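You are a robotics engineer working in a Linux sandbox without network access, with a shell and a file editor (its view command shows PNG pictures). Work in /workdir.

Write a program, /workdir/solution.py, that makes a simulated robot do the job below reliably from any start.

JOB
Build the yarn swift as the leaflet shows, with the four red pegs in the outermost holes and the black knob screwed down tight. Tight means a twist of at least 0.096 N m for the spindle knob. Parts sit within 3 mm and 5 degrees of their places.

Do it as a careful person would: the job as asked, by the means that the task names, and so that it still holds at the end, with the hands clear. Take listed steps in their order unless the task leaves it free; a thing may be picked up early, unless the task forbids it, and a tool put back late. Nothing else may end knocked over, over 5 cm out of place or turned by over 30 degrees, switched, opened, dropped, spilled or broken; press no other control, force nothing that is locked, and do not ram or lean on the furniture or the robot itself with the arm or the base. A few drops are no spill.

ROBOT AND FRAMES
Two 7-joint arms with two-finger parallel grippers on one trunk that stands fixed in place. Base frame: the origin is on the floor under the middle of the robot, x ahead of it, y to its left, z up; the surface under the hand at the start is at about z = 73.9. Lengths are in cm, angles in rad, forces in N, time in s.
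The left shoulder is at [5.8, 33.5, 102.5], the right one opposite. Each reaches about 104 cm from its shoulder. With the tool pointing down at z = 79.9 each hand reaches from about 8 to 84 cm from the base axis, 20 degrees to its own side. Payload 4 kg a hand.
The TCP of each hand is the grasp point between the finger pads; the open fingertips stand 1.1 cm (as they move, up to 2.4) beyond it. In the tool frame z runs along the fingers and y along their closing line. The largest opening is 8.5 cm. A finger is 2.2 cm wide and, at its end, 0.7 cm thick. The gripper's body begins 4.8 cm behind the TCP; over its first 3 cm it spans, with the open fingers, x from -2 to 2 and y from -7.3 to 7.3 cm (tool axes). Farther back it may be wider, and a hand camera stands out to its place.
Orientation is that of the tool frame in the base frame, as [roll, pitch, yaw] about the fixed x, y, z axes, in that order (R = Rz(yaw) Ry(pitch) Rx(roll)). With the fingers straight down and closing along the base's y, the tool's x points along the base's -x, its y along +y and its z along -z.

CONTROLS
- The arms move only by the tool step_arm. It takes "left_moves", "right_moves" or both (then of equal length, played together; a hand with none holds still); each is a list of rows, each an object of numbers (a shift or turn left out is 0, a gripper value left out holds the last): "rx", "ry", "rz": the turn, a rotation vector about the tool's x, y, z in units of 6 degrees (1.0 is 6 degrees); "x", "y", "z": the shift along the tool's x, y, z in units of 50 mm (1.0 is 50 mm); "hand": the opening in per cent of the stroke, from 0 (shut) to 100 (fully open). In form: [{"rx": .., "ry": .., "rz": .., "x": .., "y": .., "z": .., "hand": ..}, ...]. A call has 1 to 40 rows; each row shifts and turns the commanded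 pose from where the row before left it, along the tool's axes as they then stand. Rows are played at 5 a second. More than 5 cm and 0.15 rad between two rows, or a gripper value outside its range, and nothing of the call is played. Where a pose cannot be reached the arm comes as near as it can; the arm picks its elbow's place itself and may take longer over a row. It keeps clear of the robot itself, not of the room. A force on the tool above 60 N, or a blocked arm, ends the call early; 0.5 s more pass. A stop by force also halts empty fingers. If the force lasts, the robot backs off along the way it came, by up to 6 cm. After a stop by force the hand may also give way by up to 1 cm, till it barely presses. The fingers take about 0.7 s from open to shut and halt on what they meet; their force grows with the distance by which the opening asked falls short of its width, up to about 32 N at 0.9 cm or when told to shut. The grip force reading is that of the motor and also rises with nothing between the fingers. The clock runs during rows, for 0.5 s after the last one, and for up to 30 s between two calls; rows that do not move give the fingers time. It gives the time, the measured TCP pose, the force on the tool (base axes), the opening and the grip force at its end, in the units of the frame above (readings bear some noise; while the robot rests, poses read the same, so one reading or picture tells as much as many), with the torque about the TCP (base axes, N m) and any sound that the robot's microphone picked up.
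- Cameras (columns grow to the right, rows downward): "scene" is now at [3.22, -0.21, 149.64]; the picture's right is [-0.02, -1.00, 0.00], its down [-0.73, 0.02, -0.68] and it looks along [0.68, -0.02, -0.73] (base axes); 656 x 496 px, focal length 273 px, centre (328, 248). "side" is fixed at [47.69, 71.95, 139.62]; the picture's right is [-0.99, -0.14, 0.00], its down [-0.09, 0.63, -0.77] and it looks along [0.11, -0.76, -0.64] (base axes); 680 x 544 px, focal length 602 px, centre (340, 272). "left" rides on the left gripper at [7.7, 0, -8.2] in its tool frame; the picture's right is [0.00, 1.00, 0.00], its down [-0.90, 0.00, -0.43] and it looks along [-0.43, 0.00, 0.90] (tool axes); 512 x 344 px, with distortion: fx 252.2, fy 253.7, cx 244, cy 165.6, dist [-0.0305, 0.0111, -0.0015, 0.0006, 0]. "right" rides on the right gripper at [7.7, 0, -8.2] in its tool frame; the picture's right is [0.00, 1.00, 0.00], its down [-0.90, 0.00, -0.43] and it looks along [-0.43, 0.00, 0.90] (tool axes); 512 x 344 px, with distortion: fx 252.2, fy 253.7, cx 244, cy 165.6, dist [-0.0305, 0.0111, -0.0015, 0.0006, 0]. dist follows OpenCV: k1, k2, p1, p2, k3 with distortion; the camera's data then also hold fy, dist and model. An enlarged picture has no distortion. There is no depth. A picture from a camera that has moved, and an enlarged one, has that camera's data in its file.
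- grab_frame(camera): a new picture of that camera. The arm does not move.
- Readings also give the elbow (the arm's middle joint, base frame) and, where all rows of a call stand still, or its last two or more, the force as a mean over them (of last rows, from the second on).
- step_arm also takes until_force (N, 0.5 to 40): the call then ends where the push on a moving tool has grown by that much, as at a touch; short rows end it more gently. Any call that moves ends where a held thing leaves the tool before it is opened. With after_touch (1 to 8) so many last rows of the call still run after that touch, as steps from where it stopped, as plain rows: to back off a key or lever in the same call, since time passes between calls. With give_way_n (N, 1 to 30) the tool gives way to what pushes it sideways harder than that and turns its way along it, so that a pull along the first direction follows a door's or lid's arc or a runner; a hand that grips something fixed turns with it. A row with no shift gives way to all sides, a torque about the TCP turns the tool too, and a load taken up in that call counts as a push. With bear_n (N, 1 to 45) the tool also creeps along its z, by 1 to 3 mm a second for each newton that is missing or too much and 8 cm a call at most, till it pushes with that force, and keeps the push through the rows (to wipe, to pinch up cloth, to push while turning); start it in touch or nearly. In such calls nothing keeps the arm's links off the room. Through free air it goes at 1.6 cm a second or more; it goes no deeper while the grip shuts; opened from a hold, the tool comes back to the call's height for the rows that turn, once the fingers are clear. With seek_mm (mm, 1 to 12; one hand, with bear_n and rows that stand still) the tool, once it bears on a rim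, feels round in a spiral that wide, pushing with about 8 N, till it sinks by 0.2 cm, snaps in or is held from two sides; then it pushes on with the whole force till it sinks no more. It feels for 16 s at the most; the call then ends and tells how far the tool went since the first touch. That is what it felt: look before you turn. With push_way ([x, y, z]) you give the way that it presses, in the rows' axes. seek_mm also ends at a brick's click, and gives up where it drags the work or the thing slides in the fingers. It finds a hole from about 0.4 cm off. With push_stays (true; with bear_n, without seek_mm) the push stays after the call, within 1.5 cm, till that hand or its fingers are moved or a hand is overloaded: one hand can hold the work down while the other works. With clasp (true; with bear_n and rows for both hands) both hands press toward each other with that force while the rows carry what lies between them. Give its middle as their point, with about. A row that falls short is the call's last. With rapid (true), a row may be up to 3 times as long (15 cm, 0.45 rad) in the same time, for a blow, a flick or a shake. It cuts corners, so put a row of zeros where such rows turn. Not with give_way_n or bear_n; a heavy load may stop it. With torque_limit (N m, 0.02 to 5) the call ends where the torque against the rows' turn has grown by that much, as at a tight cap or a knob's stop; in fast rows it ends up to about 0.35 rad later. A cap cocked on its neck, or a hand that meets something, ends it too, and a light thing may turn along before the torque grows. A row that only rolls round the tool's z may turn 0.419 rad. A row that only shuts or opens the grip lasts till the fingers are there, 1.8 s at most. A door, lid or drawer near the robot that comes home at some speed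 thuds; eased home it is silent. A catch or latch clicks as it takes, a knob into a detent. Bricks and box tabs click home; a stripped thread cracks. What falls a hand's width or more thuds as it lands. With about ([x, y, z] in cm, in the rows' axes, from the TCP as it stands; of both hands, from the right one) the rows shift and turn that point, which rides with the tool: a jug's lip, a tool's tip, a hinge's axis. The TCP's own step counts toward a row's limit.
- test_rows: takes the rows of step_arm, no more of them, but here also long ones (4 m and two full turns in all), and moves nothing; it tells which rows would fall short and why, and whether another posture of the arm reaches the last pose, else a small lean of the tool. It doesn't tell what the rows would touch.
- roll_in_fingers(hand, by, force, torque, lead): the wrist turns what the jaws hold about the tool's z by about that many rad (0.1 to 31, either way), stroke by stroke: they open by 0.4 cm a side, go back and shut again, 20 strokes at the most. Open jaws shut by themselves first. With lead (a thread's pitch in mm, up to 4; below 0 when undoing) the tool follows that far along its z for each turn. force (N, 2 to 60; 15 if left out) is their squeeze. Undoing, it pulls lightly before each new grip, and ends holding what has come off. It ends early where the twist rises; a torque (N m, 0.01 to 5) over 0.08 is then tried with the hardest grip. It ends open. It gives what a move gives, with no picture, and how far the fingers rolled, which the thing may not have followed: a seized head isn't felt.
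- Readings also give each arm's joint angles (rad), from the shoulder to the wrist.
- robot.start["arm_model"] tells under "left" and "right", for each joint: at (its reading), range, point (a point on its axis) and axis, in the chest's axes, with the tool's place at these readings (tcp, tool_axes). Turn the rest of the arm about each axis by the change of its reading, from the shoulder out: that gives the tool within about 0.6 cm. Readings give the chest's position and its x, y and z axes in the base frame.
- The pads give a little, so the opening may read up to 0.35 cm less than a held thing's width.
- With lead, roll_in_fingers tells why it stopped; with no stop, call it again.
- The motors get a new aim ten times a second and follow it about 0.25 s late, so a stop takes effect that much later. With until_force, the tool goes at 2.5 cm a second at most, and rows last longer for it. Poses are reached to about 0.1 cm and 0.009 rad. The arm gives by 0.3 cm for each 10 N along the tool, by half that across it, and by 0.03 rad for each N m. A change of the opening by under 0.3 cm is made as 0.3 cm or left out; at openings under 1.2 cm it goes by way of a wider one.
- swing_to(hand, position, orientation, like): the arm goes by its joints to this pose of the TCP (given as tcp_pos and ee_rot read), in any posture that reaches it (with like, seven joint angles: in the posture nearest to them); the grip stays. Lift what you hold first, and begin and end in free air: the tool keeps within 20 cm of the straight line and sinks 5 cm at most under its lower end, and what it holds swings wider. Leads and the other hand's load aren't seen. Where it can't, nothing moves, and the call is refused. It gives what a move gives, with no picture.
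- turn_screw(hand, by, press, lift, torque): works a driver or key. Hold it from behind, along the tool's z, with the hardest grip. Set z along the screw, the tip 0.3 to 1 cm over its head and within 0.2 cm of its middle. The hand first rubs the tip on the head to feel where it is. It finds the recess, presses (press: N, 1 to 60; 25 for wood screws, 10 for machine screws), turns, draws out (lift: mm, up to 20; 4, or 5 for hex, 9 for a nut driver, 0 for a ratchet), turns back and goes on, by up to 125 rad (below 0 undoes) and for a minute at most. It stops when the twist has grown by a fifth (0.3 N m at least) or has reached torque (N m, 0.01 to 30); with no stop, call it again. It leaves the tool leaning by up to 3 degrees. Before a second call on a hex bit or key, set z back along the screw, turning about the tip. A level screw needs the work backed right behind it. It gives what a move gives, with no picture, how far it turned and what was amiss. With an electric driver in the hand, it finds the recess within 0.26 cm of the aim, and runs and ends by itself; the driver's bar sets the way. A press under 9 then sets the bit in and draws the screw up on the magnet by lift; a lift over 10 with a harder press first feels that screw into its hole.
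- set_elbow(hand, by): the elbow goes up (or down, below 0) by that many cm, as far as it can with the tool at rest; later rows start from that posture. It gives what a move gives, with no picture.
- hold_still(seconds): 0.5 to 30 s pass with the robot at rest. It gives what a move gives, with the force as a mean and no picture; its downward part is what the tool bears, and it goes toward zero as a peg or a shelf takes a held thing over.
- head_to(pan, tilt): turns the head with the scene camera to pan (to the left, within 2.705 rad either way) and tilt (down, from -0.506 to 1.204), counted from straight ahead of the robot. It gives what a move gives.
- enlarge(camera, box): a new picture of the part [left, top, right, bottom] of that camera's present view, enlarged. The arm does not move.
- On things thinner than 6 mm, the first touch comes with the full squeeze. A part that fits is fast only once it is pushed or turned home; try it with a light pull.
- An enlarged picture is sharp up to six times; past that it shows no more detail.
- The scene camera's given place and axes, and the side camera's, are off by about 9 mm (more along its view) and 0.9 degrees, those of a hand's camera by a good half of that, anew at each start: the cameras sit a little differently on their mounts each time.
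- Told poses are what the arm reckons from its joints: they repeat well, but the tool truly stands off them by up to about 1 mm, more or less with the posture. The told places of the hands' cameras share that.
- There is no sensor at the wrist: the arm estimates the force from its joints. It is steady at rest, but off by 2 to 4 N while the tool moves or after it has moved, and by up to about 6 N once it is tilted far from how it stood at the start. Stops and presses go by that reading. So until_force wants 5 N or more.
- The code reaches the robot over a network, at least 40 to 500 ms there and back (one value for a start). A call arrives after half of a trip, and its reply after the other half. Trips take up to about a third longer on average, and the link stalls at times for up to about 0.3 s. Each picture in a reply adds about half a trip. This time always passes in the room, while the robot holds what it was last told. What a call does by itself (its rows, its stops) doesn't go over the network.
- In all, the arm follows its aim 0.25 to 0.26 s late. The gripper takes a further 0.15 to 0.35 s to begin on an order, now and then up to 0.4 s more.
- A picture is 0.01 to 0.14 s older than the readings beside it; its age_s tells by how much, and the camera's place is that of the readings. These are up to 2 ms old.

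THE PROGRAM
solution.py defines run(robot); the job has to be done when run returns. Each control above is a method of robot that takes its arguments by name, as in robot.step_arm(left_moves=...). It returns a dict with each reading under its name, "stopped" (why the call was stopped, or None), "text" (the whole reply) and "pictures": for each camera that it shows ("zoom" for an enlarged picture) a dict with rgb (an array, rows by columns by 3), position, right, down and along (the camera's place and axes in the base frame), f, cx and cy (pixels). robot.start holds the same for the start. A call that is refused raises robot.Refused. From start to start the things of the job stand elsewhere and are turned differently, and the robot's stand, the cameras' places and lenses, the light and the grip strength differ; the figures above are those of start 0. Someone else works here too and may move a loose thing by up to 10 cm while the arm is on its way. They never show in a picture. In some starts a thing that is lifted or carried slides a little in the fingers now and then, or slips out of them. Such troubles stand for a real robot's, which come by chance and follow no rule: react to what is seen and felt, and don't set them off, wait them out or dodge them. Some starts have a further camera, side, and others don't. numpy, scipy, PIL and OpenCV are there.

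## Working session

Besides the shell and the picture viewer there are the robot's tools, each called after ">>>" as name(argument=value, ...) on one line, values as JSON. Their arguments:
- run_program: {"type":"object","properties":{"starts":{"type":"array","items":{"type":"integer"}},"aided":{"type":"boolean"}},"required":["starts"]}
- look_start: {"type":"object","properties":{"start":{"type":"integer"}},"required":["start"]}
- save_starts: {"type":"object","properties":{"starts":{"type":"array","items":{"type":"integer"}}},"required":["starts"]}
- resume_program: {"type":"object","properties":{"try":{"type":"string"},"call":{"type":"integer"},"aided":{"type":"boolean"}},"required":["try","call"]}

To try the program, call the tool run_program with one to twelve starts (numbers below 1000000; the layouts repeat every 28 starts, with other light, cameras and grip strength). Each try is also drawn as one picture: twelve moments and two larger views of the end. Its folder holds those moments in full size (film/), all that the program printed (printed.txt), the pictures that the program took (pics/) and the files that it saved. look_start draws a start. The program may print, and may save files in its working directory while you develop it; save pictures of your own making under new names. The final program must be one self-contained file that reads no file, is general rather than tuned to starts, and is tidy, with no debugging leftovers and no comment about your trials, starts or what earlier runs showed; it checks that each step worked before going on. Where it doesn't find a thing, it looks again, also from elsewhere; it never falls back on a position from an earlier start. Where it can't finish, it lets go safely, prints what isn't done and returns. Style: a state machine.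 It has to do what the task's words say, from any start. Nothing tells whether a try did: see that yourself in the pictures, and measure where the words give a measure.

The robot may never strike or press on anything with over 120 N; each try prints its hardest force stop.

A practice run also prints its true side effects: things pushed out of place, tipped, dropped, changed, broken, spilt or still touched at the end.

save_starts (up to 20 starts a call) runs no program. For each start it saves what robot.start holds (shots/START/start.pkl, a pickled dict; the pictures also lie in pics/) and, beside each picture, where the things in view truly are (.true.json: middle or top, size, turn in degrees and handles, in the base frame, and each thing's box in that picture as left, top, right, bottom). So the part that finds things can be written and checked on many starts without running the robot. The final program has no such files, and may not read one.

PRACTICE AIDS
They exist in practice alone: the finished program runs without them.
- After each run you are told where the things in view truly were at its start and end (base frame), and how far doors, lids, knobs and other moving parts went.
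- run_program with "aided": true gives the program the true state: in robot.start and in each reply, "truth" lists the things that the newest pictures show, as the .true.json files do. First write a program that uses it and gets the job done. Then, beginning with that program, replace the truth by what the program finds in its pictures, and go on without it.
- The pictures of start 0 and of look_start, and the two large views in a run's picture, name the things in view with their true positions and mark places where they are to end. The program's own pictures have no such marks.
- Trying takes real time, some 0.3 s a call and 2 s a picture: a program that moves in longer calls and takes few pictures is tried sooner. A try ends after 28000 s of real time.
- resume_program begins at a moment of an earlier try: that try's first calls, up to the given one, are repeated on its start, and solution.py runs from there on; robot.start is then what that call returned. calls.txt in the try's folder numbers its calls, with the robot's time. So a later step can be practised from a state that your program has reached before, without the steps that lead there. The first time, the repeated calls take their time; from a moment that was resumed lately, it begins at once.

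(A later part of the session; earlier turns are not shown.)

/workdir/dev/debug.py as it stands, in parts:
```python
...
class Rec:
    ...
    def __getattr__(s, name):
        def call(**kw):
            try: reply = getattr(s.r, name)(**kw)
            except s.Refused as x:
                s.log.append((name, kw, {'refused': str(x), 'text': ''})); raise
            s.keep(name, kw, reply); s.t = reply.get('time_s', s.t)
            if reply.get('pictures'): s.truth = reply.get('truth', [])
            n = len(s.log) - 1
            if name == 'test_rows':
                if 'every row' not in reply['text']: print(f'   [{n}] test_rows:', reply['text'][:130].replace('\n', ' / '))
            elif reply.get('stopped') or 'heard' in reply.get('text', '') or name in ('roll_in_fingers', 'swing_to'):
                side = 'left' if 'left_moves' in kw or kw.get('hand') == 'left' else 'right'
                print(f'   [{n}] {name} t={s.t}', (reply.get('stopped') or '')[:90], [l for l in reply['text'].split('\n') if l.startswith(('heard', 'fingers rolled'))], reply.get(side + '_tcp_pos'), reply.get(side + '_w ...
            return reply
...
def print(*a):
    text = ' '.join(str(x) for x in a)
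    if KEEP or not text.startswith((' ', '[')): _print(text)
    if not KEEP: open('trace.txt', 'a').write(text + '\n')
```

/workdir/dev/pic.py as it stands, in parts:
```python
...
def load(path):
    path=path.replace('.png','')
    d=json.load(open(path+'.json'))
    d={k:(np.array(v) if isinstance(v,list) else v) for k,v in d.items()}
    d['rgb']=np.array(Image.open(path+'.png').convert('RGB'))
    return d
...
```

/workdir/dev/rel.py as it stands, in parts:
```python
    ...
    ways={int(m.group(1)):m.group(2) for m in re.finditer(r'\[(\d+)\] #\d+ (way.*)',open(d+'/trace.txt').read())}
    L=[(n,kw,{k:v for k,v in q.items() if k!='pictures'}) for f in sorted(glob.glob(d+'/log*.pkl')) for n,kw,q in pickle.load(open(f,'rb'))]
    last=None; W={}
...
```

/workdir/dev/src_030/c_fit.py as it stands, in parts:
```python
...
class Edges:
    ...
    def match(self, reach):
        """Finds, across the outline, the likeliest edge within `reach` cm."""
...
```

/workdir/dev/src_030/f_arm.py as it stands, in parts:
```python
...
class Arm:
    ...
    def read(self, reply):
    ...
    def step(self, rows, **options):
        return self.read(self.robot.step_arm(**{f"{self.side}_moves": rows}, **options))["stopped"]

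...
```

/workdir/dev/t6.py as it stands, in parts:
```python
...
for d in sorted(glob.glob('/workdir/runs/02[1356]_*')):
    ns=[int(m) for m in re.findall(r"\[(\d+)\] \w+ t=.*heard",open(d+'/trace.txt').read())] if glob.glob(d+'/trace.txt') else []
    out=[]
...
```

>>> run_program(starts=[29,31,32,33,35,36,39,41,42,43,44,45], aided=true)

```text
start 29: the program ran to its end; ended at 1224 s after 958 calls; force stops 0; side effects: none; picture: runs/030_start29/film.png
truly, at the start (base frame, cm): swift foot middle [67.3, -11.6, 78.8], turned -98.0 degrees; bearing collar middle [64.5, -33.8, 76.0], turned -43.0 degrees; pale swift arm middle [53.0, 9.9, 76.1], turned 81.0 degrees; dark swift arm middle [52.9, -28.6, 76.1], turned -98.0 degrees; red swift peg middle [69.8, 23.1, 79.8], turned -98.0 degrees; red swift peg middle [75.6, 22.3, 79.8], turned -98.0 degrees; red swift peg middle [69.1, 17.3, 79.8], turned -98.0 degrees; red swift peg middle [74.8, 16.6, 79.8], turned -98.0 degrees; spindle knob middle [59.8, -44.3, 76.7], turned -79.0 degrees; green project tray middle [61.4, -10.8, 75.7], turned -98.0 degrees
truly, at the end (base frame, cm): swift foot middle [62.1, 1.3, 78.8], turned -93.0 degrees; bearing collar middle [62.1, 1.2, 78.3], turned -7.0 degrees; pale swift arm middle [62.0, 1.3, 80.0], turned -77.0 degrees; dark swift arm middle [62.0, 1.3, 79.9], turned -167.0 degrees; red swift peg middle [43.2, -3.0, 83.9], turned -158.0 degrees; red swift peg middle [66.3, -17.4, 83.9], turned -102.0 degrees; red swift peg middle [80.7, 5.7, 83.9], turned -138.0 degrees; red swift peg middle [57.7, 20.1, 83.9], turned -98.0 degrees; spindle knob middle [62.1, 1.3, 82.4], turned -126.0 degrees
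INJECTED DROP foot at [66.4  -9.32 83.18] call 77
set_down: still held after the injected drop
INJECTED DROP pale at [56.21  9.54 87.31] call 216
line_up: the pale is not in the hand
INJECTED DROP dark at [57.73 -5.1  87.37] call 338
line_up: the dark is not in the hand
survey: not found: dark
fetch: the dark is not where it was
The yarn swift is built.

start 31: the program ran to its end; ended at 983 s after 746 calls; force stops 0; side effects: none; picture: runs/030_start31/film.png
truly, at the start (base frame, cm): swift foot middle [62.7, -1.1, 78.6], turned -101.0 degrees; bearing collar middle [52.6, -25.6, 75.8], turned 77.0 degrees; pale swift arm middle [48.5, 20.9, 75.9], turned -101.0 degrees; dark swift arm middle [47.4, -17.5, 75.9], turned -101.0 degrees; red swift peg middle [67.2, 33.6, 79.6], turned -101.0 degrees; red swift peg middle [72.9, 32.5, 79.6], turned -101.0 degrees; red swift peg middle [66.1, 27.9, 79.6], turned -101.0 degrees; red swift peg middle [71.8, 26.8, 79.6], turned -101.0 degrees; spindle knob middle [61.8, -27.4, 76.5], turned 126.0 degrees; green project tray middle [56.8, 0.0, 75.5], turned -101.0 degrees
truly, at the end (base frame, cm): swift foot middle [62.6, -1.1, 78.6], turned -113.0 degrees; bearing collar middle [62.6, -1.1, 78.1], turned 78.0 degrees; pale swift arm middle [62.6, -1.1, 79.8], turned -69.0 degrees; dark swift arm middle [62.6, -1.1, 79.7], turned -159.0 degrees; red swift peg middle [44.5, -8.2, 83.7], turned -171.0 degrees; red swift peg middle [55.6, 17.0, 83.8], turned -102.0 degrees; red swift peg middle [80.6, 6.0, 83.7], turned -112.0 degrees; red swift peg middle [69.7, -19.2, 83.7], turned -161.0 degrees; spindle knob middle [62.6, -1.1, 82.3], turned 2.0 degrees
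The yarn swift is built.

start 32: the program ran to its end; ended at 2812 s after 1784 calls; force stops 0; side effects: wj peg4 on the floor; picture: runs/030_start32/film.png
truly, at the start (base frame, cm): swift foot middle [62.0, -11.8, 78.2], turned -93.0 degrees; bearing collar middle [58.3, -34.3, 75.5], turned 38.0 degrees; pale swift arm middle [45.4, 7.6, 75.6], turned -93.0 degrees; dark swift arm middle [49.1, -29.3, 75.6], turned -93.0 degrees; red swift peg middle [61.8, 22.1, 79.1], turned -93.0 degrees; red swift peg middle [67.4, 21.8, 79.1], turned -93.0 degrees; red swift peg middle [61.5, 16.5, 79.1], turned -93.0 degrees; red swift peg middle [67.1, 16.2, 79.1], turned -93.0 degrees; spindle knob middle [53.4, -46.6, 76.1], turned -179.0 degrees; green project tray middle [56.0, -11.4, 75.1], turned -93.0 degrees
truly, at the end (base frame, cm): swift foot middle [55.6, 0.5, 78.2], turned -96.0 degrees; bearing collar middle [55.6, 0.4, 77.7], turned 75.0 degrees; pale swift arm middle [55.6, 0.5, 79.3], turned -75.0 degrees; dark swift arm middle [55.6, 0.5, 79.3], turned -164.0 degrees; red swift peg middle [84.4, -3.7, 75.0], turned 77.0 degrees; red swift peg middle [50.8, 18.6, 83.1], turned -29.0 degrees; red swift peg middle [44.8, -2.9, 75.6], turned 156.0 degrees; red swift peg middle [11.2, -29.4, 1.0], turned 99.0 degrees; spindle knob middle [55.6, 0.5, 81.7], turned -167.0 degrees
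INJECTED DROP peg at [48.4   4.85 88.15] call 514
line_up: the peg is not in the hand
fetch: the peg 4 is not where it was
fetch: the peg 4 is not where it was
verify: the peg 1 is not seated
verify: the peg 2 is not seated
verify: the peg 3 is not seated
survey: not found: peg 3
survey: not found: peg 3
survey: not found: peg 3
survey: not found: peg 3
survey: not found: peg 3
survey: not found: peg 3
survey: not found: peg 3
survey: not found: peg 3
survey: not found: peg 3
survey: not found: peg 3
survey: not found: peg 3
survey: not found: peg 3
survey: not found: peg 3
survey: not found: peg 3
survey: not found: peg 3
survey: not found: peg 3
survey: not found: peg 3
survey: not found: peg 3
survey: not found: peg 3
survey: not found: peg 3
Not done: seating the peg 1, seating the peg 2, seating the peg 3

start 33: the program ran to its end; ended at 3360 s after 3285 calls; force stops 0; side effects: none; picture: runs/030_start33/film.png
truly, at the start (base frame, cm): swift foot middle [64.7, -5.7, 78.3], turned -96.0 degrees; bearing collar middle [55.9, -27.9, 75.4], turned 155.0 degrees; pale swift arm middle [48.6, 15.4, 75.5], turned -96.0 degrees; dark swift arm middle [50.5, -23.4, 75.5], turned -96.0 degrees; red swift peg middle [66.5, 29.7, 79.3], turned -96.0 degrees; red swift peg middle [72.4, 29.1, 79.3], turned -96.0 degrees; red swift peg middle [65.8, 23.9, 79.3], turned -96.0 degrees; red swift peg middle [71.7, 23.2, 79.3], turned -96.0 degrees; spindle knob middle [57.6, -42.3, 76.1], turned 30.0 degrees; green project tray middle [58.7, -5.0, 75.1], turned -96.0 degrees
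truly, at the end (base frame, cm): swift foot middle [58.6, 7.4, 78.3], turned -57.0 degrees; bearing collar middle [58.7, 7.4, 77.8], turned 56.0 degrees; pale swift arm middle [58.7, 7.4, 79.5], turned 179.0 degrees; dark swift arm middle [58.7, 7.4, 79.4], turned 91.0 degrees; red swift peg middle [97.3, 34.3, 75.0], turned -114.0 degrees; red swift peg middle [58.5, 27.1, 83.5], turned 76.0 degrees; red swift peg middle [-0.3, 21.9, 5.5], turned -75.0 degrees; red swift peg middle [58.9, -12.4, 83.5], turned 163.0 degrees; spindle knob middle [58.6, 7.4, 82.0], turned -54.0 degrees
INJECTED DROP peg at [67.4  11.   89.66] call 643
line_up: still held after the injected drop
set_down: the peg is not in the hand
verify: the peg 1 is not seated
verify: the peg 2 is not seated
survey: not found: peg 3
fetch: no hand can take the peg 2 where it is to go
set_down: the hand cannot set the peg 2 down
Not done: seating the peg 3, seating the peg 4

start 35: the program ran to its end; ended at 1050 s after 806 calls; force stops 0; side effects: none; picture: runs/030_start35/film.png
truly, at the start (base frame, cm): swift foot middle [64.8, -2.2, 78.5], turned -100.0 degrees; bearing collar middle [60.0, -25.8, 75.8], turned 140.0 degrees; pale swift arm middle [49.3, 16.0, 75.9], turned -100.0 degrees; dark swift arm middle [50.0, -18.3, 75.9], turned -100.0 degrees; red swift peg middle [68.3, 31.6, 79.4], turned -100.0 degrees; red swift peg middle [73.9, 30.6, 79.4], turned -100.0 degrees; red swift peg middle [67.3, 26.0, 79.4], turned -100.0 degrees; red swift peg middle [72.9, 25.0, 79.4], turned -100.0 degrees; spindle knob middle [55.5, -43.8, 75.9], turned 49.0 degrees; green project tray middle [58.8, -1.2, 75.4], turned -100.0 degrees
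truly, at the end (base frame, cm): swift foot middle [64.8, -2.2, 78.5], turned -100.0 degrees; bearing collar middle [64.8, -2.1, 78.0], turned 138.0 degrees; pale swift arm middle [64.8, -2.1, 79.6], turned -56.0 degrees; dark swift arm middle [64.8, -2.1, 79.6], turned -145.0 degrees; red swift peg middle [49.3, -12.8, 83.4], turned -170.0 degrees; red swift peg middle [75.3, -17.6, 83.5], turned -100.0 degrees; red swift peg middle [80.3, 8.7, 83.4], turned -109.0 degrees; red swift peg middle [54.1, 13.5, 83.5], turned -100.0 degrees; spindle knob middle [64.8, -2.2, 82.0], turned -33.0 degrees
INJECTED DROP pale at [62.81  0.49 86.92] call 153
line_up: the pale is not in the hand
verify: the pale is not seated
The yarn swift is built.

start 36: the program ran to its end; ended at 1635 s after 1106 calls; force stops 0; side effects: none; picture: runs/030_start36/film.png
truly, at the start (base frame, cm): swift foot middle [61.1, -3.0, 78.4], turned -90.0 degrees; bearing collar middle [64.6, -30.4, 75.7], turned 114.0 degrees; pale swift arm middle [43.6, 15.1, 75.8], turned -90.0 degrees; dark swift arm middle [49.2, -21.0, 75.8], turned -90.0 degrees; red swift peg middle [59.0, 30.3, 79.4], turned -90.0 degrees; red swift peg middle [64.5, 30.3, 79.4], turned -90.0 degrees; red swift peg middle [58.9, 24.8, 79.4], turned -90.0 degrees; red swift peg middle [64.5, 24.7, 79.4], turned -90.0 degrees; spindle knob middle [60.3, -35.8, 76.4], turned 81.0 degrees; green project tray middle [55.1, -3.0, 75.4], turned -90.0 degrees
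truly, at the end (base frame, cm): swift foot middle [61.0, -2.9, 78.4], turned -105.0 degrees; bearing collar middle [61.1, -2.9, 78.0], turned 101.0 degrees; pale swift arm middle [61.1, -2.9, 79.5], turned -63.0 degrees; dark swift arm middle [61.1, -2.9, 79.5], turned -152.0 degrees; red swift peg middle [52.6, 13.6, 83.3], turned 21.0 degrees; red swift peg middle [44.7, -11.4, 83.3], turned -90.0 degrees; red swift peg middle [77.5, 5.7, 83.3], turned -89.0 degrees; red swift peg middle [69.7, -19.3, 83.3], turned -91.0 degrees; spindle knob middle [61.0, -2.9, 81.9], turned -42.0 degrees
INJECTED DROP pale at [52.89  7.01 86.78] call 152
line_up: the pale is not in the hand
INJECTED DROP dark at [56.52 -9.5  86.68] call 256
line_up: the dark is not in the hand
fetch: the dark is not where it was
INJECTED DROP knob at [ 60.34 -33.54  86.67] call 406
line_up: the knob is not in the hand
INJECTED DROP peg at [63.07 24.31 89.2 ] call 537
line_up: the peg is not in the hand
INJECTED DROP peg at [54.81 23.   85.15] call 861
line_up: the peg is not in the hand
fetch: the peg is not in the hand
The yarn swift is built.

start 39: the program ran to its end; ended at 1075 s after 827 calls; force stops 0; side effects: none; picture: runs/030_start39/film.png
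truly, at the start (base frame, cm): swift foot middle [63.3, -0.1, 77.3], turned -87.0 degrees; bearing collar middle [63.9, -23.8, 74.6], turned -167.0 degrees; pale swift arm middle [44.5, 17.1, 74.7], turned -87.0 degrees; dark swift arm middle [52.6, -19.0, 74.7], turned -87.0 degrees; red swift peg middle [59.0, 33.5, 78.2], turned -87.0 degrees; red swift peg middle [64.7, 33.8, 78.2], turned -87.0 degrees; red swift peg middle [59.4, 27.8, 78.2], turned -87.0 degrees; red swift peg middle [65.0, 28.2, 78.2], turned -87.0 degrees; spindle knob middle [69.3, -38.4, 75.2], turned -3.0 degrees; green project tray middle [57.3, -0.5, 74.2], turned -87.0 degrees
truly, at the end (base frame, cm): swift foot middle [63.2, 0.2, 77.3], turned -95.0 degrees; bearing collar middle [63.3, 0.2, 76.8], turned -165.0 degrees; pale swift arm middle [63.2, 0.2, 78.4], turned -49.0 degrees; dark swift arm middle [63.3, 0.1, 78.4], turned -139.0 degrees; red swift peg middle [77.4, 12.4, 82.2], turned -87.0 degrees; red swift peg middle [50.9, 14.3, 82.3], turned -86.0 degrees; red swift peg middle [49.1, -12.2, 82.2], turned -157.0 degrees; red swift peg middle [75.5, -14.1, 82.2], turned -86.0 degrees; spindle knob middle [63.2, 0.2, 80.8], turned 41.0 degrees
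INJECTED DROP dark at [ 52.76 -22.34  80.89] call 219
line_up: the dark is not in the hand
INJECTED DROP knob at [ 69.31 -38.38  83.66] call 322
line_up: the knob is not in the hand
The yarn swift is built.

start 41: the program ran to its end; ended at 1286 s after 979 calls; force stops 0; side effects: none; picture: runs/030_start41/film.png
truly, at the start (base frame, cm): swift foot middle [74.9, 20.9, 78.0], turned -78.0 degrees; bearing collar middle [77.1, -10.5, 75.1], turned 98.0 degrees; pale swift arm middle [53.0, 36.0, 75.2], turned -78.0 degrees; dark swift arm middle [67.0, -0.5, 75.2], turned -78.0 degrees; red swift peg middle [65.6, 55.4, 79.0], turned -78.0 degrees; red swift peg middle [71.4, 56.6, 79.0], turned -78.0 degrees; red swift peg middle [66.8, 49.6, 79.0], turned -78.0 degrees; red swift peg middle [72.6, 50.8, 79.0], turned -78.0 degrees; spindle knob middle [81.8, -5.4, 75.8], turned -54.0 degrees
truly, at the end (base frame, cm): swift foot middle [65.7, 31.5, 78.0], turned -82.0 degrees; bearing collar middle [65.7, 31.4, 77.5], turned 170.0 degrees; pale swift arm middle [65.7, 31.5, 79.2], turned -47.0 degrees; dark swift arm middle [65.7, 31.5, 79.2], turned 43.0 degrees; red swift peg middle [80.2, 45.1, 83.2], turned -42.0 degrees; red swift peg middle [52.1, 45.9, 83.3], turned -78.0 degrees; red swift peg middle [51.3, 18.0, 83.2], turned -79.0 degrees; red swift peg middle [79.2, 17.0, 83.3], turned -128.0 degrees; spindle knob middle [65.7, 31.5, 81.7], turned -48.0 degrees
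calibrate: the right camera's views of the dark arm do not agree
seat: the collar sticks on the spindle
The yarn swift is built.

start 42: the program ran to its end; ended at 944 s after 744 calls; force stops 0; side effects: none; picture: runs/030_start42/film.png
truly, at the start (base frame, cm): swift foot middle [64.4, 6.3, 78.4], turned -87.0 degrees; bearing collar middle [65.2, -16.9, 75.7], turned 122.0 degrees; pale swift arm middle [45.4, 24.0, 75.8], turned -87.0 degrees; dark swift arm middle [53.5, -13.1, 75.8], turned -87.0 degrees; red swift peg middle [60.3, 40.7, 79.4], turned -87.0 degrees; red swift peg middle [66.1, 41.1, 79.4], turned -87.0 degrees; red swift peg middle [60.6, 35.0, 79.4], turned -87.0 degrees; red swift peg middle [66.4, 35.3, 79.4], turned -87.0 degrees; spindle knob middle [68.9, -27.8, 76.3], turned 14.0 degrees; green project tray middle [58.4, 6.0, 75.3], turned -87.0 degrees
truly, at the end (base frame, cm): swift foot middle [64.4, 6.3, 78.4], turned -97.0 degrees; bearing collar middle [64.4, 6.3, 78.0], turned 123.0 degrees; pale swift arm middle [64.4, 6.3, 79.6], turned -55.0 degrees; dark swift arm middle [64.4, 6.4, 79.6], turned -145.0 degrees; red swift peg middle [80.2, 17.4, 83.5], turned -88.0 degrees; red swift peg middle [75.5, -9.4, 83.5], turned -87.0 degrees; red swift peg middle [48.6, -4.6, 83.5], turned -146.0 degrees; red swift peg middle [53.3, 22.1, 83.5], turned -87.0 degrees; spindle knob middle [64.4, 6.3, 82.1], turned 54.0 degrees
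The yarn swift is built.

start 43: the program ran to its end; ended at 1001 s after 827 calls; force stops 0; side effects: none; picture: runs/030_start43/film.png
truly, at the start (base frame, cm): swift foot middle [70.6, 18.6, 78.0], turned -77.0 degrees; bearing collar middle [80.9, -9.3, 75.3], turned -178.0 degrees; pale swift arm middle [49.1, 32.7, 75.4], turned -77.0 degrees; dark swift arm middle [63.1, -2.1, 75.4], turned -77.0 degrees; red swift peg middle [60.9, 51.4, 79.0], turned -77.0 degrees; red swift peg middle [66.5, 52.7, 79.0], turned -77.0 degrees; red swift peg middle [62.2, 45.8, 79.0], turned -77.0 degrees; red swift peg middle [67.7, 47.1, 79.0], turned -77.0 degrees; spindle knob middle [72.5, -17.4, 76.0], turned 130.0 degrees; green project tray middle [64.7, 17.2, 75.0], turned -77.0 degrees
truly, at the end (base frame, cm): swift foot middle [70.4, 18.5, 78.0], turned -86.0 degrees; bearing collar middle [70.4, 18.5, 77.6], turned -126.0 degrees; pale swift arm middle [70.4, 18.5, 79.2], turned -43.0 degrees; dark swift arm middle [70.4, 18.4, 79.1], turned 47.0 degrees; red swift peg middle [57.4, 4.6, 83.0], turned -129.0 degrees; red swift peg middle [56.5, 31.5, 83.1], turned 161.0 degrees; red swift peg middle [83.3, 32.4, 83.0], turned -87.0 degrees; red swift peg middle [84.3, 5.5, 83.1], turned -78.0 degrees; spindle knob middle [70.4, 18.5, 81.6], turned -19.0 degrees
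line_up: the pale is not in the hand
line_up: the peg is not in the hand
The yarn swift is built.

start 44: the program ran to its end; ended at 5035 s after 3814 calls; force stops 0; side effects: none; picture: runs/030_start44/film.png
truly, at the start (base frame, cm): swift foot middle [63.0, 18.8, 78.3], turned -75.0 degrees; bearing collar middle [66.8, -16.5, 75.5], turned 149.0 degrees; pale swift arm middle [40.2, 32.8, 75.6], turned -75.0 degrees; dark swift arm middle [56.2, -3.0, 75.6], turned -75.0 degrees; red swift peg middle [51.8, 52.9, 79.4], turned -75.0 degrees; red swift peg middle [57.6, 54.4, 79.4], turned -75.0 degrees; red swift peg middle [53.3, 47.1, 79.4], turned -75.0 degrees; red swift peg middle [59.1, 48.7, 79.4], turned -75.0 degrees; spindle knob middle [71.6, -3.2, 76.2], turned 150.0 degrees; green project tray middle [57.2, 17.3, 75.1], turned -75.0 degrees
truly, at the end (base frame, cm): swift foot middle [61.4, 17.6, 78.3], turned -81.0 degrees; bearing collar middle [61.3, 17.6, 77.9], turned -151.0 degrees; pale swift arm middle [61.3, 17.6, 79.5], turned -97.0 degrees; dark swift arm middle [61.3, 17.6, 79.5], turned -8.0 degrees; red swift peg middle [88.4, 39.7, 75.0], turned 103.0 degrees; red swift peg middle [81.0, 14.9, 83.6], turned 166.0 degrees; red swift peg middle [58.8, -2.2, 83.6], turned 121.0 degrees; red swift peg middle [41.5, 20.2, 83.6], turned -125.0 degrees; spindle knob middle [61.4, 17.6, 82.1], turned -155.0 degrees
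INJECTED DROP pale at [48.77 29.02 87.08] call 150
line_up: the pale is not in the hand
line_up: the foot is not seen clearly
INJECTED DROP dark at [56.18  3.56 87.09] call 485
line_up: the dark is not in the hand
INJECTED DROP peg at [51.8  53.   86.36] call 679
line_up: the peg is not in the hand
verify: the peg 1 is not seated
survey: not found: peg 1
verify: the peg 2 is not seated
verify: the peg 3 is not seated
survey: not found: peg 3
survey: not found: peg 3
verify: the peg 1 is not seated
verify: the peg 3 is not seated
verify: the peg 4 is not seated
Not done: seating the peg 4

start 45: the program ran to its end; ended at 1460 s after 1253 calls; force stops 0; side effects: wj peg1 on the floor; picture: runs/030_start45/film.png
truly, at the start (base frame, cm): swift foot middle [70.0, 20.1, 77.6], turned -76.0 degrees; bearing collar middle [70.8, -6.3, 74.9], turned -32.0 degrees; pale swift arm middle [48.4, 33.7, 75.0], turned -76.0 degrees; dark swift arm middle [62.8, -0.5, 75.0], turned -76.0 degrees; red swift peg middle [59.8, 52.4, 78.5], turned -76.0 degrees; red swift peg middle [65.3, 53.7, 78.5], turned -76.0 degrees; red swift peg middle [61.1, 46.9, 78.5], turned -76.0 degrees; red swift peg middle [66.6, 48.3, 78.5], turned -76.0 degrees; spindle knob middle [72.6, -15.8, 75.5], turned 80.0 degrees; green project tray middle [64.1, 18.7, 74.5], turned -76.0 degrees
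truly, at the end (base frame, cm): swift foot middle [70.0, 20.1, 77.6], turned -90.0 degrees; bearing collar middle [70.0, 20.2, 77.1], turned -45.0 degrees; pale swift arm middle [70.0, 20.1, 78.7], turned -41.0 degrees; dark swift arm middle [70.0, 20.1, 78.7], turned 49.0 degrees; red swift peg middle [19.8, -38.5, 0.4], turned -43.0 degrees; red swift peg middle [78.6, 12.5, 80.3], turned -131.0 degrees; red swift peg middle [57.7, 5.9, 82.5], turned 65.0 degrees; red swift peg middle [82.3, 34.2, 82.5], turned -136.0 degrees; spindle knob middle [70.0, 20.1, 81.1], turned -136.0 degrees
INJECTED DROP peg at [78.23 10.34 88.46] call 615
line_up: the peg is not in the hand
verify: the peg 1 is not seated
verify: the peg 2 is not seated
survey: not found: peg 3
survey: not found: peg 3
push: there is no way to bring the peg 3 to its seat
push: there is no way to bring the peg 3 to its seat
push: there is no way to bring the peg 3 to its seat
push: there is no way to bring the peg 3 to its seat
push: there is no way to bring the peg 3 to its seat
push: there is no way to bring the peg 3 to its seat
push: there is no way to bring the peg 3 to its seat
push: there is no way to bring the peg 3 to its seat
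push: there is no way to bring the peg 3 to its seat
push: there is no way to bring the peg 3 to its seat
push: there is no way to bring the peg 3 to its seat
push: there is no way to bring the peg 3 to its seat
push: there is no way to bring the peg 3 to its seat
push: there is no way to bring the peg 3 to its seat
push: there is no way to bring the peg 3 to its seat
push: there is no way to bring the peg 3 to its seat
push: there is no way to bring the peg 3 to its seat
push: there is no way to bring the peg 3 to its seat
push: there is no way to bring the peg 3 to its seat
push: there is no way to bring the peg 3 to its seat
push: there is no way to bring the peg 3 to its seat
Not done: seating the peg 3, seating the peg 4
```

```bash
cd /workdir; cat > dev/th.py <<'EOF'
"""th.py RUNS: moments at which standing pegs were thrown"""
import sys,pickle,glob,numpy as np,re
for d in [d for a in sys.argv[1:] for d in sorted(glob.glob(f'/workdir/runs/{a}'))]:
    tr=open(d+'/trace.txt').read().split('\n'); last=None; n=-1
    for f in sorted(glob.glob(d+'/log*.pkl')):
        for name,kw,q in pickle.load(open(f,'rb')):
            n+=1; T=q.get('truth',[]); P=[t for t in T if 'peg' in t['name']]; F=[t for t in T if 'pale' in t['name']]
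            if name!='step_arm' or not F: continue
            up=[np.array(t['centre']) for t in P if t['tilt']<6 and abs(t['centre'][2]-F[0]['centre'][2]-3.9)<0.9 and abs(np.hypot(*(np.subtract(t['centre'],F[0]['centre'])[:2]))-19.1)<1]
            down=sum(t['tilt']>20 for t in P)
            if last and len(up)<last[1] and down>last[2]:
                side='left' if 'left_moves' in kw else 'right'
                print(d.split('/')[-1],n,'seated',last[1],'->',len(up),'since',last[0],'hand' if 'hand' in kw[side+'_moves'][0] else 'move',q[side+'_width'])
                L=[l for l in tr if (m:=re.match(r' *\[(\d+)\]',l)) and int(m[1])<=n]
                print('\n'.join(l[:130] for l in L[-4:]))
            last=(n,len(up),down)
EOF
python3 dev/th.py '030_*'
```

```text
030_start32 1024 seated 3 -> 1 since 1023 hand 1.59
   [1018] #446 sight l peg q0.93 moved [-0.02 -0.1  -0.31] err [ 0.04 -0.03 -0.02] tilt 0.0/0
   [1022] #447 sight l peg q0.91 moved [-0.02 -0.02  0.07] err [ 0.02 -0.06  0.06] tilt 0.0/0
   [1024] step_arm t=1695.6  ['heard: thud'] [37.5, -5.08, 83.7] [-2.0, -0.2, 0.7] 1.59
[1024] t=1695.6 LINE_UP peg 4 left
030_start33 646 seated 2 -> 0 since 643 move 0.0
[643] t=891.8 RECOVER peg 3 left
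[644] t=893.9 SET_DOWN peg 3 left spot [68.49 -0.01 74.71] axis [0. 0. 1.]
   [646] step_arm t=895.4 stopped in row 3 (left hand): the held thing left the tool; the commanded pose is now the  ['heard: thud
[646] t=895.4 RECOVER peg 3 left spot [68.49 -0.01 74.71] axis [0. 0. 1.]
030_start44 878 seated 1 -> 0 since 875 hand 2.77
   [874] #360 follow r peg q0.60 moved [ 0. -0. -0.] err [ 0.05 -0.02  0.03] tilt 0.2/1
   [874] #360 way [-0.   -0.05  1.14] tcpz 84.06 pressed 0.01 tip [ 0.2 -0.1] q[0.96 0.6 ]
   [877] #362 follow r peg q0.59 moved [-0.  0.  0.] err [ 0.06 -0.03  0.02] tilt 0.3/1
   [877] #362 way [-0.   -0.06  1.2 ] tcpz 83.95 pressed 0.06 tip [ 0.1 -0.1] q[0.96 0.59]
030_start44 3298 seated 3 -> 0 since 3297 move 0.0
[3262] t=4331.8 CHOOSE peg 1 left
[3262] t=4331.8 DETOUR peg 1 left
[3262] t=4331.8 PUSH peg 1 left
   [3298] step_arm t=4375.8  ['heard: thud, thud'] [68.46, 10.77, 81.56] [-0.6, 1.0, 0.2] 0.0
030_start45 614 seated 2 -> 0 since 613 move 2.45
[597] t=772.0 FETCH peg 3 left
   [603] #259 sight l peg q0.88 moved [-0.23 -0.14  0.18] err [-0.01  0.02 -0.03] tilt 0.0/0
   [608] #260 sight l peg q0.90 moved [-0.    0.02  0.  ] err [-0.01  0.03 -0.02] tilt 0.0/0
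[610] t=791.4 LINE_UP peg 3 left
```

```bash
cd /workdir && awk '/\[8[0-9][0-9]\] t=|\[9[0-9][0-9]\] t=/{f=1} /\[1030\]/{f=0} f' runs/030_start32/trace.txt | grep -v "way \[" | cut -c1-150 | head -70; echo; awk '/\[679\]/{f=1} /\[88[0-9]\]/{f=0} f' runs/030_start44/trace.txt | grep -v "follow r\|candidates" | cut -c1-150 | head -90
```

```text
[827] t=1432.4 SURVEY peg 4 right
   [832] #355 sighting s pale q0.99 moved [ 0.07 -0.11 -0.05] err [ 0.13  0.08 -0.12] tilt 0.1/0 dyaw -0.1
   [833] #356 sighting s dark q0.89 moved [ 0.02 -0.1  -0.04] err [ 0.08  0.08 -0.1 ] tilt 0.1/0 dyaw 0.1
   [837] #360 confirm s peg q0.73 moved [0.42 0.67 0.03] err [-0.51 -0.93 -0.01] tilt 90.1/90
[837] t=1440.0 CHOOSE peg 4 right
[837] t=1440.0 DETOUR peg 4 right
   [841] #361 sight r peg q0.89 moved [0.66 0.97 0.19] err [0.15 0.04 0.18] tilt 87.9/90
[844] t=1459.9 PUSH peg 4 right
   [845] test_rows: right hand would fall short: row 6, 7, 8 (row 6: joint 1 at its end (1 is at the shoulder); short by 6.0 cm and 0.035 rad; another
   [849] test_rows: right hand would fall short: row 6 (row 6: joint 1 at its end (1 is at the shoulder); short by 0.9 cm and 0.017 rad; another postu
   [850] test_rows: right hand would fall short: row 6 (row 6: joint 1 at its end (1 is at the shoulder); short by 0.9 cm and 0.035 rad; another postu
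   [851] test_rows: right hand would fall short: row 6 (row 6: joint 1 at its end (1 is at the shoulder); short by 0.9 cm and 0.017 rad; another postu
   [855] test_rows: right hand would fall short: row 6 (row 6: joint 1 at its end (1 is at the shoulder); short by 0.9 cm and 0.017 rad; another postu
   [856] test_rows: right hand would fall short: row 6 (row 6: joint 1 at its end (1 is at the shoulder); short by 0.9 cm and 0.035 rad; another postu
   [857] test_rows: right hand would fall short: row 6 (row 6: joint 1 at its end (1 is at the shoulder); short by 0.9 cm and 0.017 rad; another postu
   [858] test_rows: right hand would fall short: row 6, 7, 8 (row 6: joint 1 at its end (1 is at the shoulder); short by 6.0 cm and 0.052 rad; another
   [860] test_rows: right hand would fall short: row 6 (row 6: joint 1 at its end (1 is at the shoulder); short by 1.4 cm and 0.0 rad; another posture
   [861] test_rows: right hand would fall short: row 6 (row 6: joint 1 at its end (1 is at the shoulder); short by 1.2 cm and 0.0 rad; another posture
   [866] test_rows: right hand would fall short: row 6 (row 6: joint 1 at its end (1 is at the shoulder); short by 0.9 cm and 0.017 rad; another postu
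   [867] test_rows: right hand would fall short: row 6 (row 6: joint 1 at its end (1 is at the shoulder); short by 0.9 cm and 0.035 rad; another postu
   [868] test_rows: right hand would fall short: row 6 (row 6: joint 1 at its end (1 is at the shoulder); short by 0.9 cm and 0.017 rad; another postu
   [869] test_rows: right hand would fall short: row 6, 7, 8, 9 (row 6: joint 1 at its end (1 is at the shoulder); short by 6.0 cm and 0.087 rad; anot
   [873] test_rows: right hand would fall short: row 6 (row 6: joint 1 at its end (1 is at the shoulder); short by 0.9 cm and 0.017 rad; another postu
   [874] test_rows: right hand would fall short: row 6 (row 6: joint 1 at its end (1 is at the shoulder); short by 0.9 cm and 0.035 rad; another postu
   [875] test_rows: right hand would fall short: row 6 (row 6: joint 1 at its end (1 is at the shoulder); short by 0.9 cm and 0.0 rad; another posture
   [876] test_rows: right hand would fall short: row 6, 7, 8 (row 6: joint 1 at its end (1 is at the shoulder); short by 6.0 cm and 0.07 rad; another 
   [878] test_rows: right hand would fall short: row 6 (row 6: joint 1 at its end (1 is at the shoulder); short by 4.7 cm and 0.0 rad; another posture
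   [881] test_rows: right hand would fall short: row 6, 7, 8 (row 6: joint 1 at its end (1 is at the shoulder); short by 0.9 cm and 0.017 rad; another
   [882] test_rows: right hand would fall short: row 6, 7, 8 (row 6: joint 1 at its end (1 is at the shoulder); short by 0.9 cm and 0.0 rad; another p
   [883] test_rows: right hand would fall short: row 6, 7, 8 (row 6: joint 1 at its end (1 is at the shoulder); short by 2.9 cm and 0.017 rad; another
   [885] test_rows: right hand would fall short: row 6, 7, 8, 9 (row 6: joint 1 at its end (1 is at the shoulder); short by 6.0 cm and 0.087 rad; anot
   [887] test_rows: right hand would fall short: row 6, 7 (row 6: joint 1 at its end (1 is at the shoulder); short by 2.0 cm and 0.017 rad; another po
   [888] test_rows: right hand would fall short: row 6, 7 (row 6: joint 1 at its end (1 is at the shoulder); short by 2.0 cm and 0.0 rad; another post
   [891] test_rows: right hand would fall short: row 6 (row 6: joint 1 at its end (1 is at the shoulder); short by 0.9 cm and 0.0 rad; another posture
   [892] test_rows: right hand would fall short: row 6 (row 6: joint 1 at its end (1 is at the shoulder); short by 1.0 cm and 0.035 rad; another postu
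   [893] test_rows: right hand would fall short: row 6, 7, 8 (row 6: joint 1 at its end (1 is at the shoulder); short by 9.3 cm and 0.279 rad; another
   [895] test_rows: right hand would fall short: row 6 (row 6: joint 1 at its end (1 is at the shoulder); short by 0.9 cm and 0.017 rad; another postu
   [896] test_rows: right hand would fall short: row 6 (row 6: joint 1 at its end (1 is at the shoulder); short by 0.9 cm and 0.0 rad; another posture
   [897] test_rows: right hand would fall short: row 6 (row 6: joint 1 at its end (1 is at the shoulder); short by 0.9 cm and 0.035 rad; another postu
   [898] test_rows: right hand would fall short: row 6, 7, 8, 9 (row 6: joint 1 at its end (1 is at the shoulder); short by 6.0 cm and 0.07 rad; anoth
   [900] test_rows: right hand would fall short: row 6, 7 (row 6: joint 1 at its end (1 is at the shoulder); short by 0.6 cm and 0.0 rad; another post
   [903] test_rows: right hand would fall short: row 6, 8 (row 6: joint 1 at its end (1 is at the shoulder); short by 0.9 cm and 0.0 rad; another post
   [904] test_rows: right hand would fall short: row 6, 8 (row 6: joint 1 at its end (1 is at the shoulder); short by 0.9 cm and 0.035 rad; another po
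   [905] test_rows: right hand would fall short: row 6, 7, 8 (row 6: joint 1 at its end (1 is at the shoulder); short by 9.3 cm and 0.244 rad; another
[911] t=1512.9 SURVEY peg 4 right
   [916] #362 sighting s pale q0.99 moved [ 0.07 -0.11 -0.05] err [ 0.13  0.07 -0.12] tilt 0.0/0 dyaw -0.1
   [917] #363 sighting s dark q0.86 moved [ 0.02 -0.1  -0.03] err [ 0.08  0.08 -0.1 ] tilt 0.2/0 dyaw 0.1
   [921] #367 confirm s peg q0.44 moved [-0.09  0.46 -0.03] err [-1.23 -1.13  0.15] tilt 86.4/90
   [926] #370 candidates l peg q0.89 moved [-0.17  0.62  0.03] err [0.88 0.   1.35] tilt 0.0/0
   [926] #371 candidates l peg q0.58 moved [ 0.45  0.49 -0.11] err [-4.73 -0.21 -8.24] tilt 89.3/0
   [926] #372 candidates l peg q0.63 moved [-0.22  0.6   0.02] err [-1.45 -0.05 -2.11] tilt 90.0/0
   [926] #373 candidates l peg q0.63 moved [ 1.11  0.47 -0.21] err [-4.07 -0.22 -8.34] tilt 88.6/0
   [926] #374 candidates l peg q0.72 moved [-0.82  0.61  0.16] err [-2.05 -0.04 -1.98] tilt 91.6/0
[931] t=1544.8 CHOOSE peg 4 right
[932] t=1544.8 FETCH peg 4 right
   grasp left [38.38 -5.04 84.98] h20 l-15
   [938] #377 sight l peg q0.54 moved [-0.54 -0.15 -0.64] err [ 0.34 -0.15  0.71] tilt 0.0/0
   [939] #378 candidates l peg q0.63 moved [ 0.29  0.61 -0.73] err [ 0.27 -0.12  0.59] tilt 0.0/0
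fetch: the peg 4 is not where it was
[941] t=1554.5 RECOVER peg 4 left
[942] t=1561.6 SURVEY peg 4 left
   [947] #386 sighting s pale q0.99 moved [ 0.07 -0.11 -0.05] err [ 0.13  0.07 -0.12] tilt 0.0/0 dyaw -0.1
   [948] #387 sighting s dark q0.89 moved [ 0.01 -0.1  -0.03] err [ 0.08  0.08 -0.09] tilt 0.2/0 dyaw 0.1
   [952] #391 confirm s peg q0.26 moved [-0.11  0.03 -0.12] err [ 5.59 21.61  7.37] tilt 0.0/90
   [957] #394 candidates l peg q0.73 moved [ 0.27  0.8  -0.03] err [-3.6  -0.06 -4.71] tilt 0.0/0
   [957] #395 candidates l peg q0.73 moved [ 0.48  0.78 -0.48] err [ 0.69 -0.03  0.83] tilt 0.0/0
   [957] #396 candidates l peg q0.75 moved [ 1.46  0.78 -0.23] err [-4.75 -0.1  -8.36] tilt 93.0/0
   [957] #398 candidates l peg q0.76 moved [ 1.05  0.83 -0.25] err [-5.15 -0.06 -8.38] tilt 92.8/0
   [957] #399 candidates l peg q0.69 moved [ 0.59  0.8  -0.22] err [-1.54 -0.05 -2.35] tilt 100.4/0
   [963] #402 candidates l peg q0.90 moved [ 0.01  1.18 -0.32] err [-3.66 -4.33 -5.  ] tilt 0.0/0

[679] t=1179.6 RECOVER peg 1 left
[683] t=1188.4 SURVEY peg 1 left
   [688] #253 sighting s pale q0.99 moved [ 0.13 -0.08 -0.01] err [ 0.05 -0.04  0.11] tilt 0.3/0 dyaw 0.3
   [689] #254 sighting s dark q0.96 moved [ 0.12 -0.15 -0.02] err [ 0.03 -0.02  0.1 ] tilt 0.1/0 dyaw -0.5
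   [690] #255 confirm s peg q0.22 moved [-0.71  0.91 -0.27] err [ 15.88 -16.33   4.07] tilt 0.0/0
[694] t=1193.6 CHOOSE peg 1 left
[695] t=1193.6 FETCH peg 1 left
   grasp left [51.88 53.02 79.58] h-43 l-15
   [701] #260 sight l peg q0.89 moved [-0.18 -0.16  0.19] err [-0.03  0.04 -0.06] tilt 0.0/0
   grasp left [51.7  52.87 79.77] h-43 l-15
   [706] #261 sight l peg q0.89 moved [-0.    0.02  0.02] err [-0.03  0.05 -0.04] tilt 0.0/0
[708] t=1222.8 LINE_UP peg 1 left
   placing [75.56 31.41 84.07] h-18 l-15
   [718] #262 __init__ r dark q0.95 moved [ 0.16 -0.14 -0.12] err [ 0.07 -0.01  0.  ] tilt 0.3/0 dyaw -0.4
   watcher 45 cm, 10 deg
   [720] #263 measure_load l peg q0.85 moved [-0.03  0.03 -0.05] err [-0.04 -0.02 -0.03] tilt 0.1/0
   [721] #264 measure l dark q0.96 moved [-0.03  0.01  0.01] err [0.05 0.   0.01] tilt 0.3/0 dyaw -0.4
   [724] #266 way [ 0.08 -0.01 -1.27] tcpz 86.48 pressed 0.01 tip [-0.2 -0.1] q[0.91 0.79]
   [727] #268 way [ 0.01 -0.05 -0.37] tcpz 85.57 pressed 0.01 tip [-0.2 -0.1] q[0.93 0.78]
   [730] #270 way [ 0.01 -0.06 -0.36] tcpz 85.56 pressed 0.01 tip [-0.2 -0.1] q[0.92 0.79]
   [733] #272 way [-0.02  0.03 -0.35] tcpz 85.53 pressed 0.01 tip [-0.5  0.7] q[0.91 0.78]
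   [736] #274 way [ 0.03 -0.   -0.35] tcpz 85.54 pressed 0.01 tip [0.2 0.4] q[0.93 0.84]
[736] t=1263.4 INSERT peg 1 left
   [739] #276 way [ 0.03  0.01 -0.25] tcpz 85.44 pressed 0.02 tip [0.3 0.4] q[0.93 0.78]
   [742] #278 way [ 0.03  0.02 -0.14] tcpz 85.33 pressed 0.02 tip [0.3 0.4] q[0.93 0.83]
   [745] #280 way [ 0.03 -0.   -0.04] tcpz 85.24 pressed 0.02 tip [-0.   0.4] q[0.93 0.89]
   [748] #282 way [0.03 0.01 0.07] tcpz 85.12 pressed 0.02 tip [-0.   0.4] q[0.94 0.9 ]
   [751] #284 way [0.03 0.   0.1 ] tcpz 85.03 pressed 0.08 tip [-0.   0.4] q[0.95 0.89]
   [754] #286 way [ 0.03 -0.01 -0.03] tcpz 85.22 pressed 0.02 tip [0.2 0.4] q[0.94 0.87]
   [757] #288 way [ 0.03 -0.01 -0.23] tcpz 85.41 pressed 0.02 tip [0.1 0.4] q[0.93 0.76]
   [760] #290 way [ 0.03 -0.01 -0.41] tcpz 85.59 pressed 0.02 tip [0.3 0.4] q[0.93 0.79]
[760] t=1288.7 LINE_UP peg 1 left
   placing [75.56 31.4  84.03] h-18 l-15
   [766] #291 __init__ r dark q0.95 moved [ 0.16 -0.13 -0.12] err [-0.02 -0.   -0.  ] tilt 0.4/0 dyaw -0.4
   watcher 45 cm, 10 deg
   [768] #292 measure_load l peg q0.87 moved [-0.04  0.01 -0.03] err [-0.04 -0.02 -0.05] tilt 0.4/1
   [769] #293 measure l dark q0.96 moved [-0.05  0.01 -0.  ] err [-0.07  0.01 -0.  ] tilt 0.4/0 dyaw -0.4
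   [772] #295 way [ 0.07 -0.03 -1.27] tcpz 86.47 pressed 0.01 tip [-0.2 -0.2] q[0.92 0.84]
   [775] #297 way [ 0.05 -0.06 -0.39] tcpz 85.59 pressed 0.01 tip [0.3 0. ] q[0.92 0.81]
   [778] #299 way [ 0.05 -0.07 -0.39] tcpz 85.59 pressed 0.01 tip [ 0.4 -0. ] q[0.93 0.8 ]
   [781] #301 way [ 0.02  0.03 -0.39] tcpz 85.60 pressed 0.01 tip [ 0.4 -0. ] q[0.93 0.81]
   [784] #303 way [-0.1  -0.01 -0.38] tcpz 85.60 pressed 0.01 tip [ 0.1 -0.2] q[0.93 0.85]
   [787] #305 way [-0.   -0.01 -0.39] tcpz 85.59 pressed 0.02 tip [-0.  -0.2] q[0.92 0.77]
[787] t=1319.3 INSERT peg 1 left
   [790] #307 way [ 0.02 -0.01 -0.28] tcpz 85.47 pressed 0.02 tip [-0.1 -0.2] q[0.93 0.72]
   [793] #309 way [ 0.03  0.01 -0.17] tcpz 85.37 pressed 0.02 tip [ 0.3 -0.2] q[0.95 0.69]
   [796] #311 way [ 0.03 -0.   -0.06] tcpz 85.26 pressed 0.02 tip [ 0.3 -0.2] q[0.94 0.79]
   [799] #313 way [ 0.03 -0.    0.04] tcpz 85.15 pressed 0.02 tip [ 0.2 -0.2] q[0.94 0.85]
   [802] #315 way [ 0.03 -0.02  0.1 ] tcpz 85.07 pressed 0.06 tip [ 0.2 -0.2] q[0.95 0.87]
   [805] #317 way [ 0.03 -0.01  0.12] tcpz 84.95 pressed 0.15 tip [ 0.4 -0.2] q[0.94 0.86]
   [808] #319 way [ 0.02 -0.01  0.05] tcpz 85.15 pressed 0.02 tip [-0.1 -0.2] q[0.94 0.9 ]
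   [811] #321 way [ 0.01 -0.03 -0.17] tcpz 85.36 pressed 0.02 tip [ 0.1 -0.2] q[0.94 0.69]
   [814] #323 way [ 0.   -0.03 -0.36] tcpz 85.54 pressed 0.02 tip [-0.1 -0.2] q[0.94 0.78]
[814] t=1347.9 LINE_UP peg 1 left
   placing [75.57 31.4  84.04] h-18 l-15
   [820] #324 __init__ r dark q0.94 moved [ 0.17 -0.13 -0.12] err [-0.02  0.   -0.  ] tilt 0.4/0 dyaw -0.4
   watcher 45 cm, 10 deg
   [822] #325 measure_load l peg q0.87 moved [ 0.02 -0.01 -0.06] err [-0.04 -0.05  0.  ] tilt 0.1/0
   [823] #326 measure l dark q0.95 moved [ 0.   -0.   -0.02] err [-0.02  0.   -0.02] tilt 0.4/0 dyaw -0.4
   [826] #328 way [ 0.02 -0.01 -1.29] tcpz 86.50 pressed 0.01 tip [-0.8  0.2] q[0.92 0.74]
   [829] #330 way [ 0.03  0.01 -0.35] tcpz 85.58 pressed 0.01 tip [-0.6  0.2] q[0.93 0.7 ]
   [832] #332 way [-0.05  0.03 -0.35] tcpz 85.53 pressed 0.01 tip [-0.  -0.1] q[0.92 0.72]
   [835] #334 way [ 0.09 -0.05 -0.35] tcpz 85.53 pressed 0.02 tip [ 0.  -0.1] q[0.94 0.69]
   [838] #336 way [-0.02 -0.11 -0.38] tcpz 85.60 pressed 0.01 tip [-0.8 -0.4] q[0.93 0.77]
   [841] #338 way [ 0.03 -0.06 -0.38] tcpz 85.60 pressed 0.02 tip [-0.6  0.6] q[0.94 0.74]
[841] t=1378.6 INSERT peg 1 left
   [844] #340 way [ 0.05 -0.06 -0.29] tcpz 85.49 pressed 0.02 tip [-0.6  0.6] q[0.94 0.6 ]
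   [847] #342 way [ 0.05 -0.08 -0.21] tcpz 85.38 pressed 0.02 tip [-0.5  0.6] q[0.94 0.66]
   [850] #344 way [ 0.05 -0.07 -0.09] tcpz 85.30 pressed 0.02 tip [-0.6  0.6] q[0.94 0.76]
   [853] #346 way [ 0.05 -0.06  0.01] tcpz 85.20 pressed 0.02 tip [-0.6  0.6] q[0.95 0.82]
   [856] #348 way [ 0.05 -0.07  0.11] tcpz 85.07 pressed 0.02 tip [-0.7  0.6] q[0.95 0.79]
   [859] #350 way [ 0.07 -0.07  0.22] tcpz 84.98 pressed 0.02 tip [0.7 0.6] q[0.95 0.8 ]
   [862] #352 way [ 0.04 -0.07  0.31] tcpz 84.87 pressed 0.02 tip [-0.6  0.6] q[0.95 0.8 ]
[862] t=1400.8 SEAT peg 1 left
   [865] #354 way [-0.03 -0.02  0.58] tcpz 84.62 pressed 0.01 tip [-0.1 -0.1] q[0.94 0.61]
   [868] #356 way [-0.02  0.01  0.78] tcpz 84.42 pressed 0.01 tip [-0.1 -0.1] q[0.94 0.58]
   [871] #358 way [-0.02 -0.04  0.96] tcpz 84.24 pressed 0.01 tip [-0.  -0.1] q[0.94 0.62]
   [874] #360 way [-0.   -0.05  1.14] tcpz 84.06 pressed 0.01 tip [ 0.2 -0.1] q[0.96 0.6 ]
   [877] #362 way [-0.   -0.06  1.2 ] tcpz 83.95 pressed 0.06 tip [ 0.1 -0.1] q[0.96 0.59]
   [879] step_arm t=1422.4  ['heard: thud'] [75.57, 31.46, 92.87] [-0.2, -0.5, 0.4] 2.77
[879] t=1422.4 VERIFY peg 1 left
```

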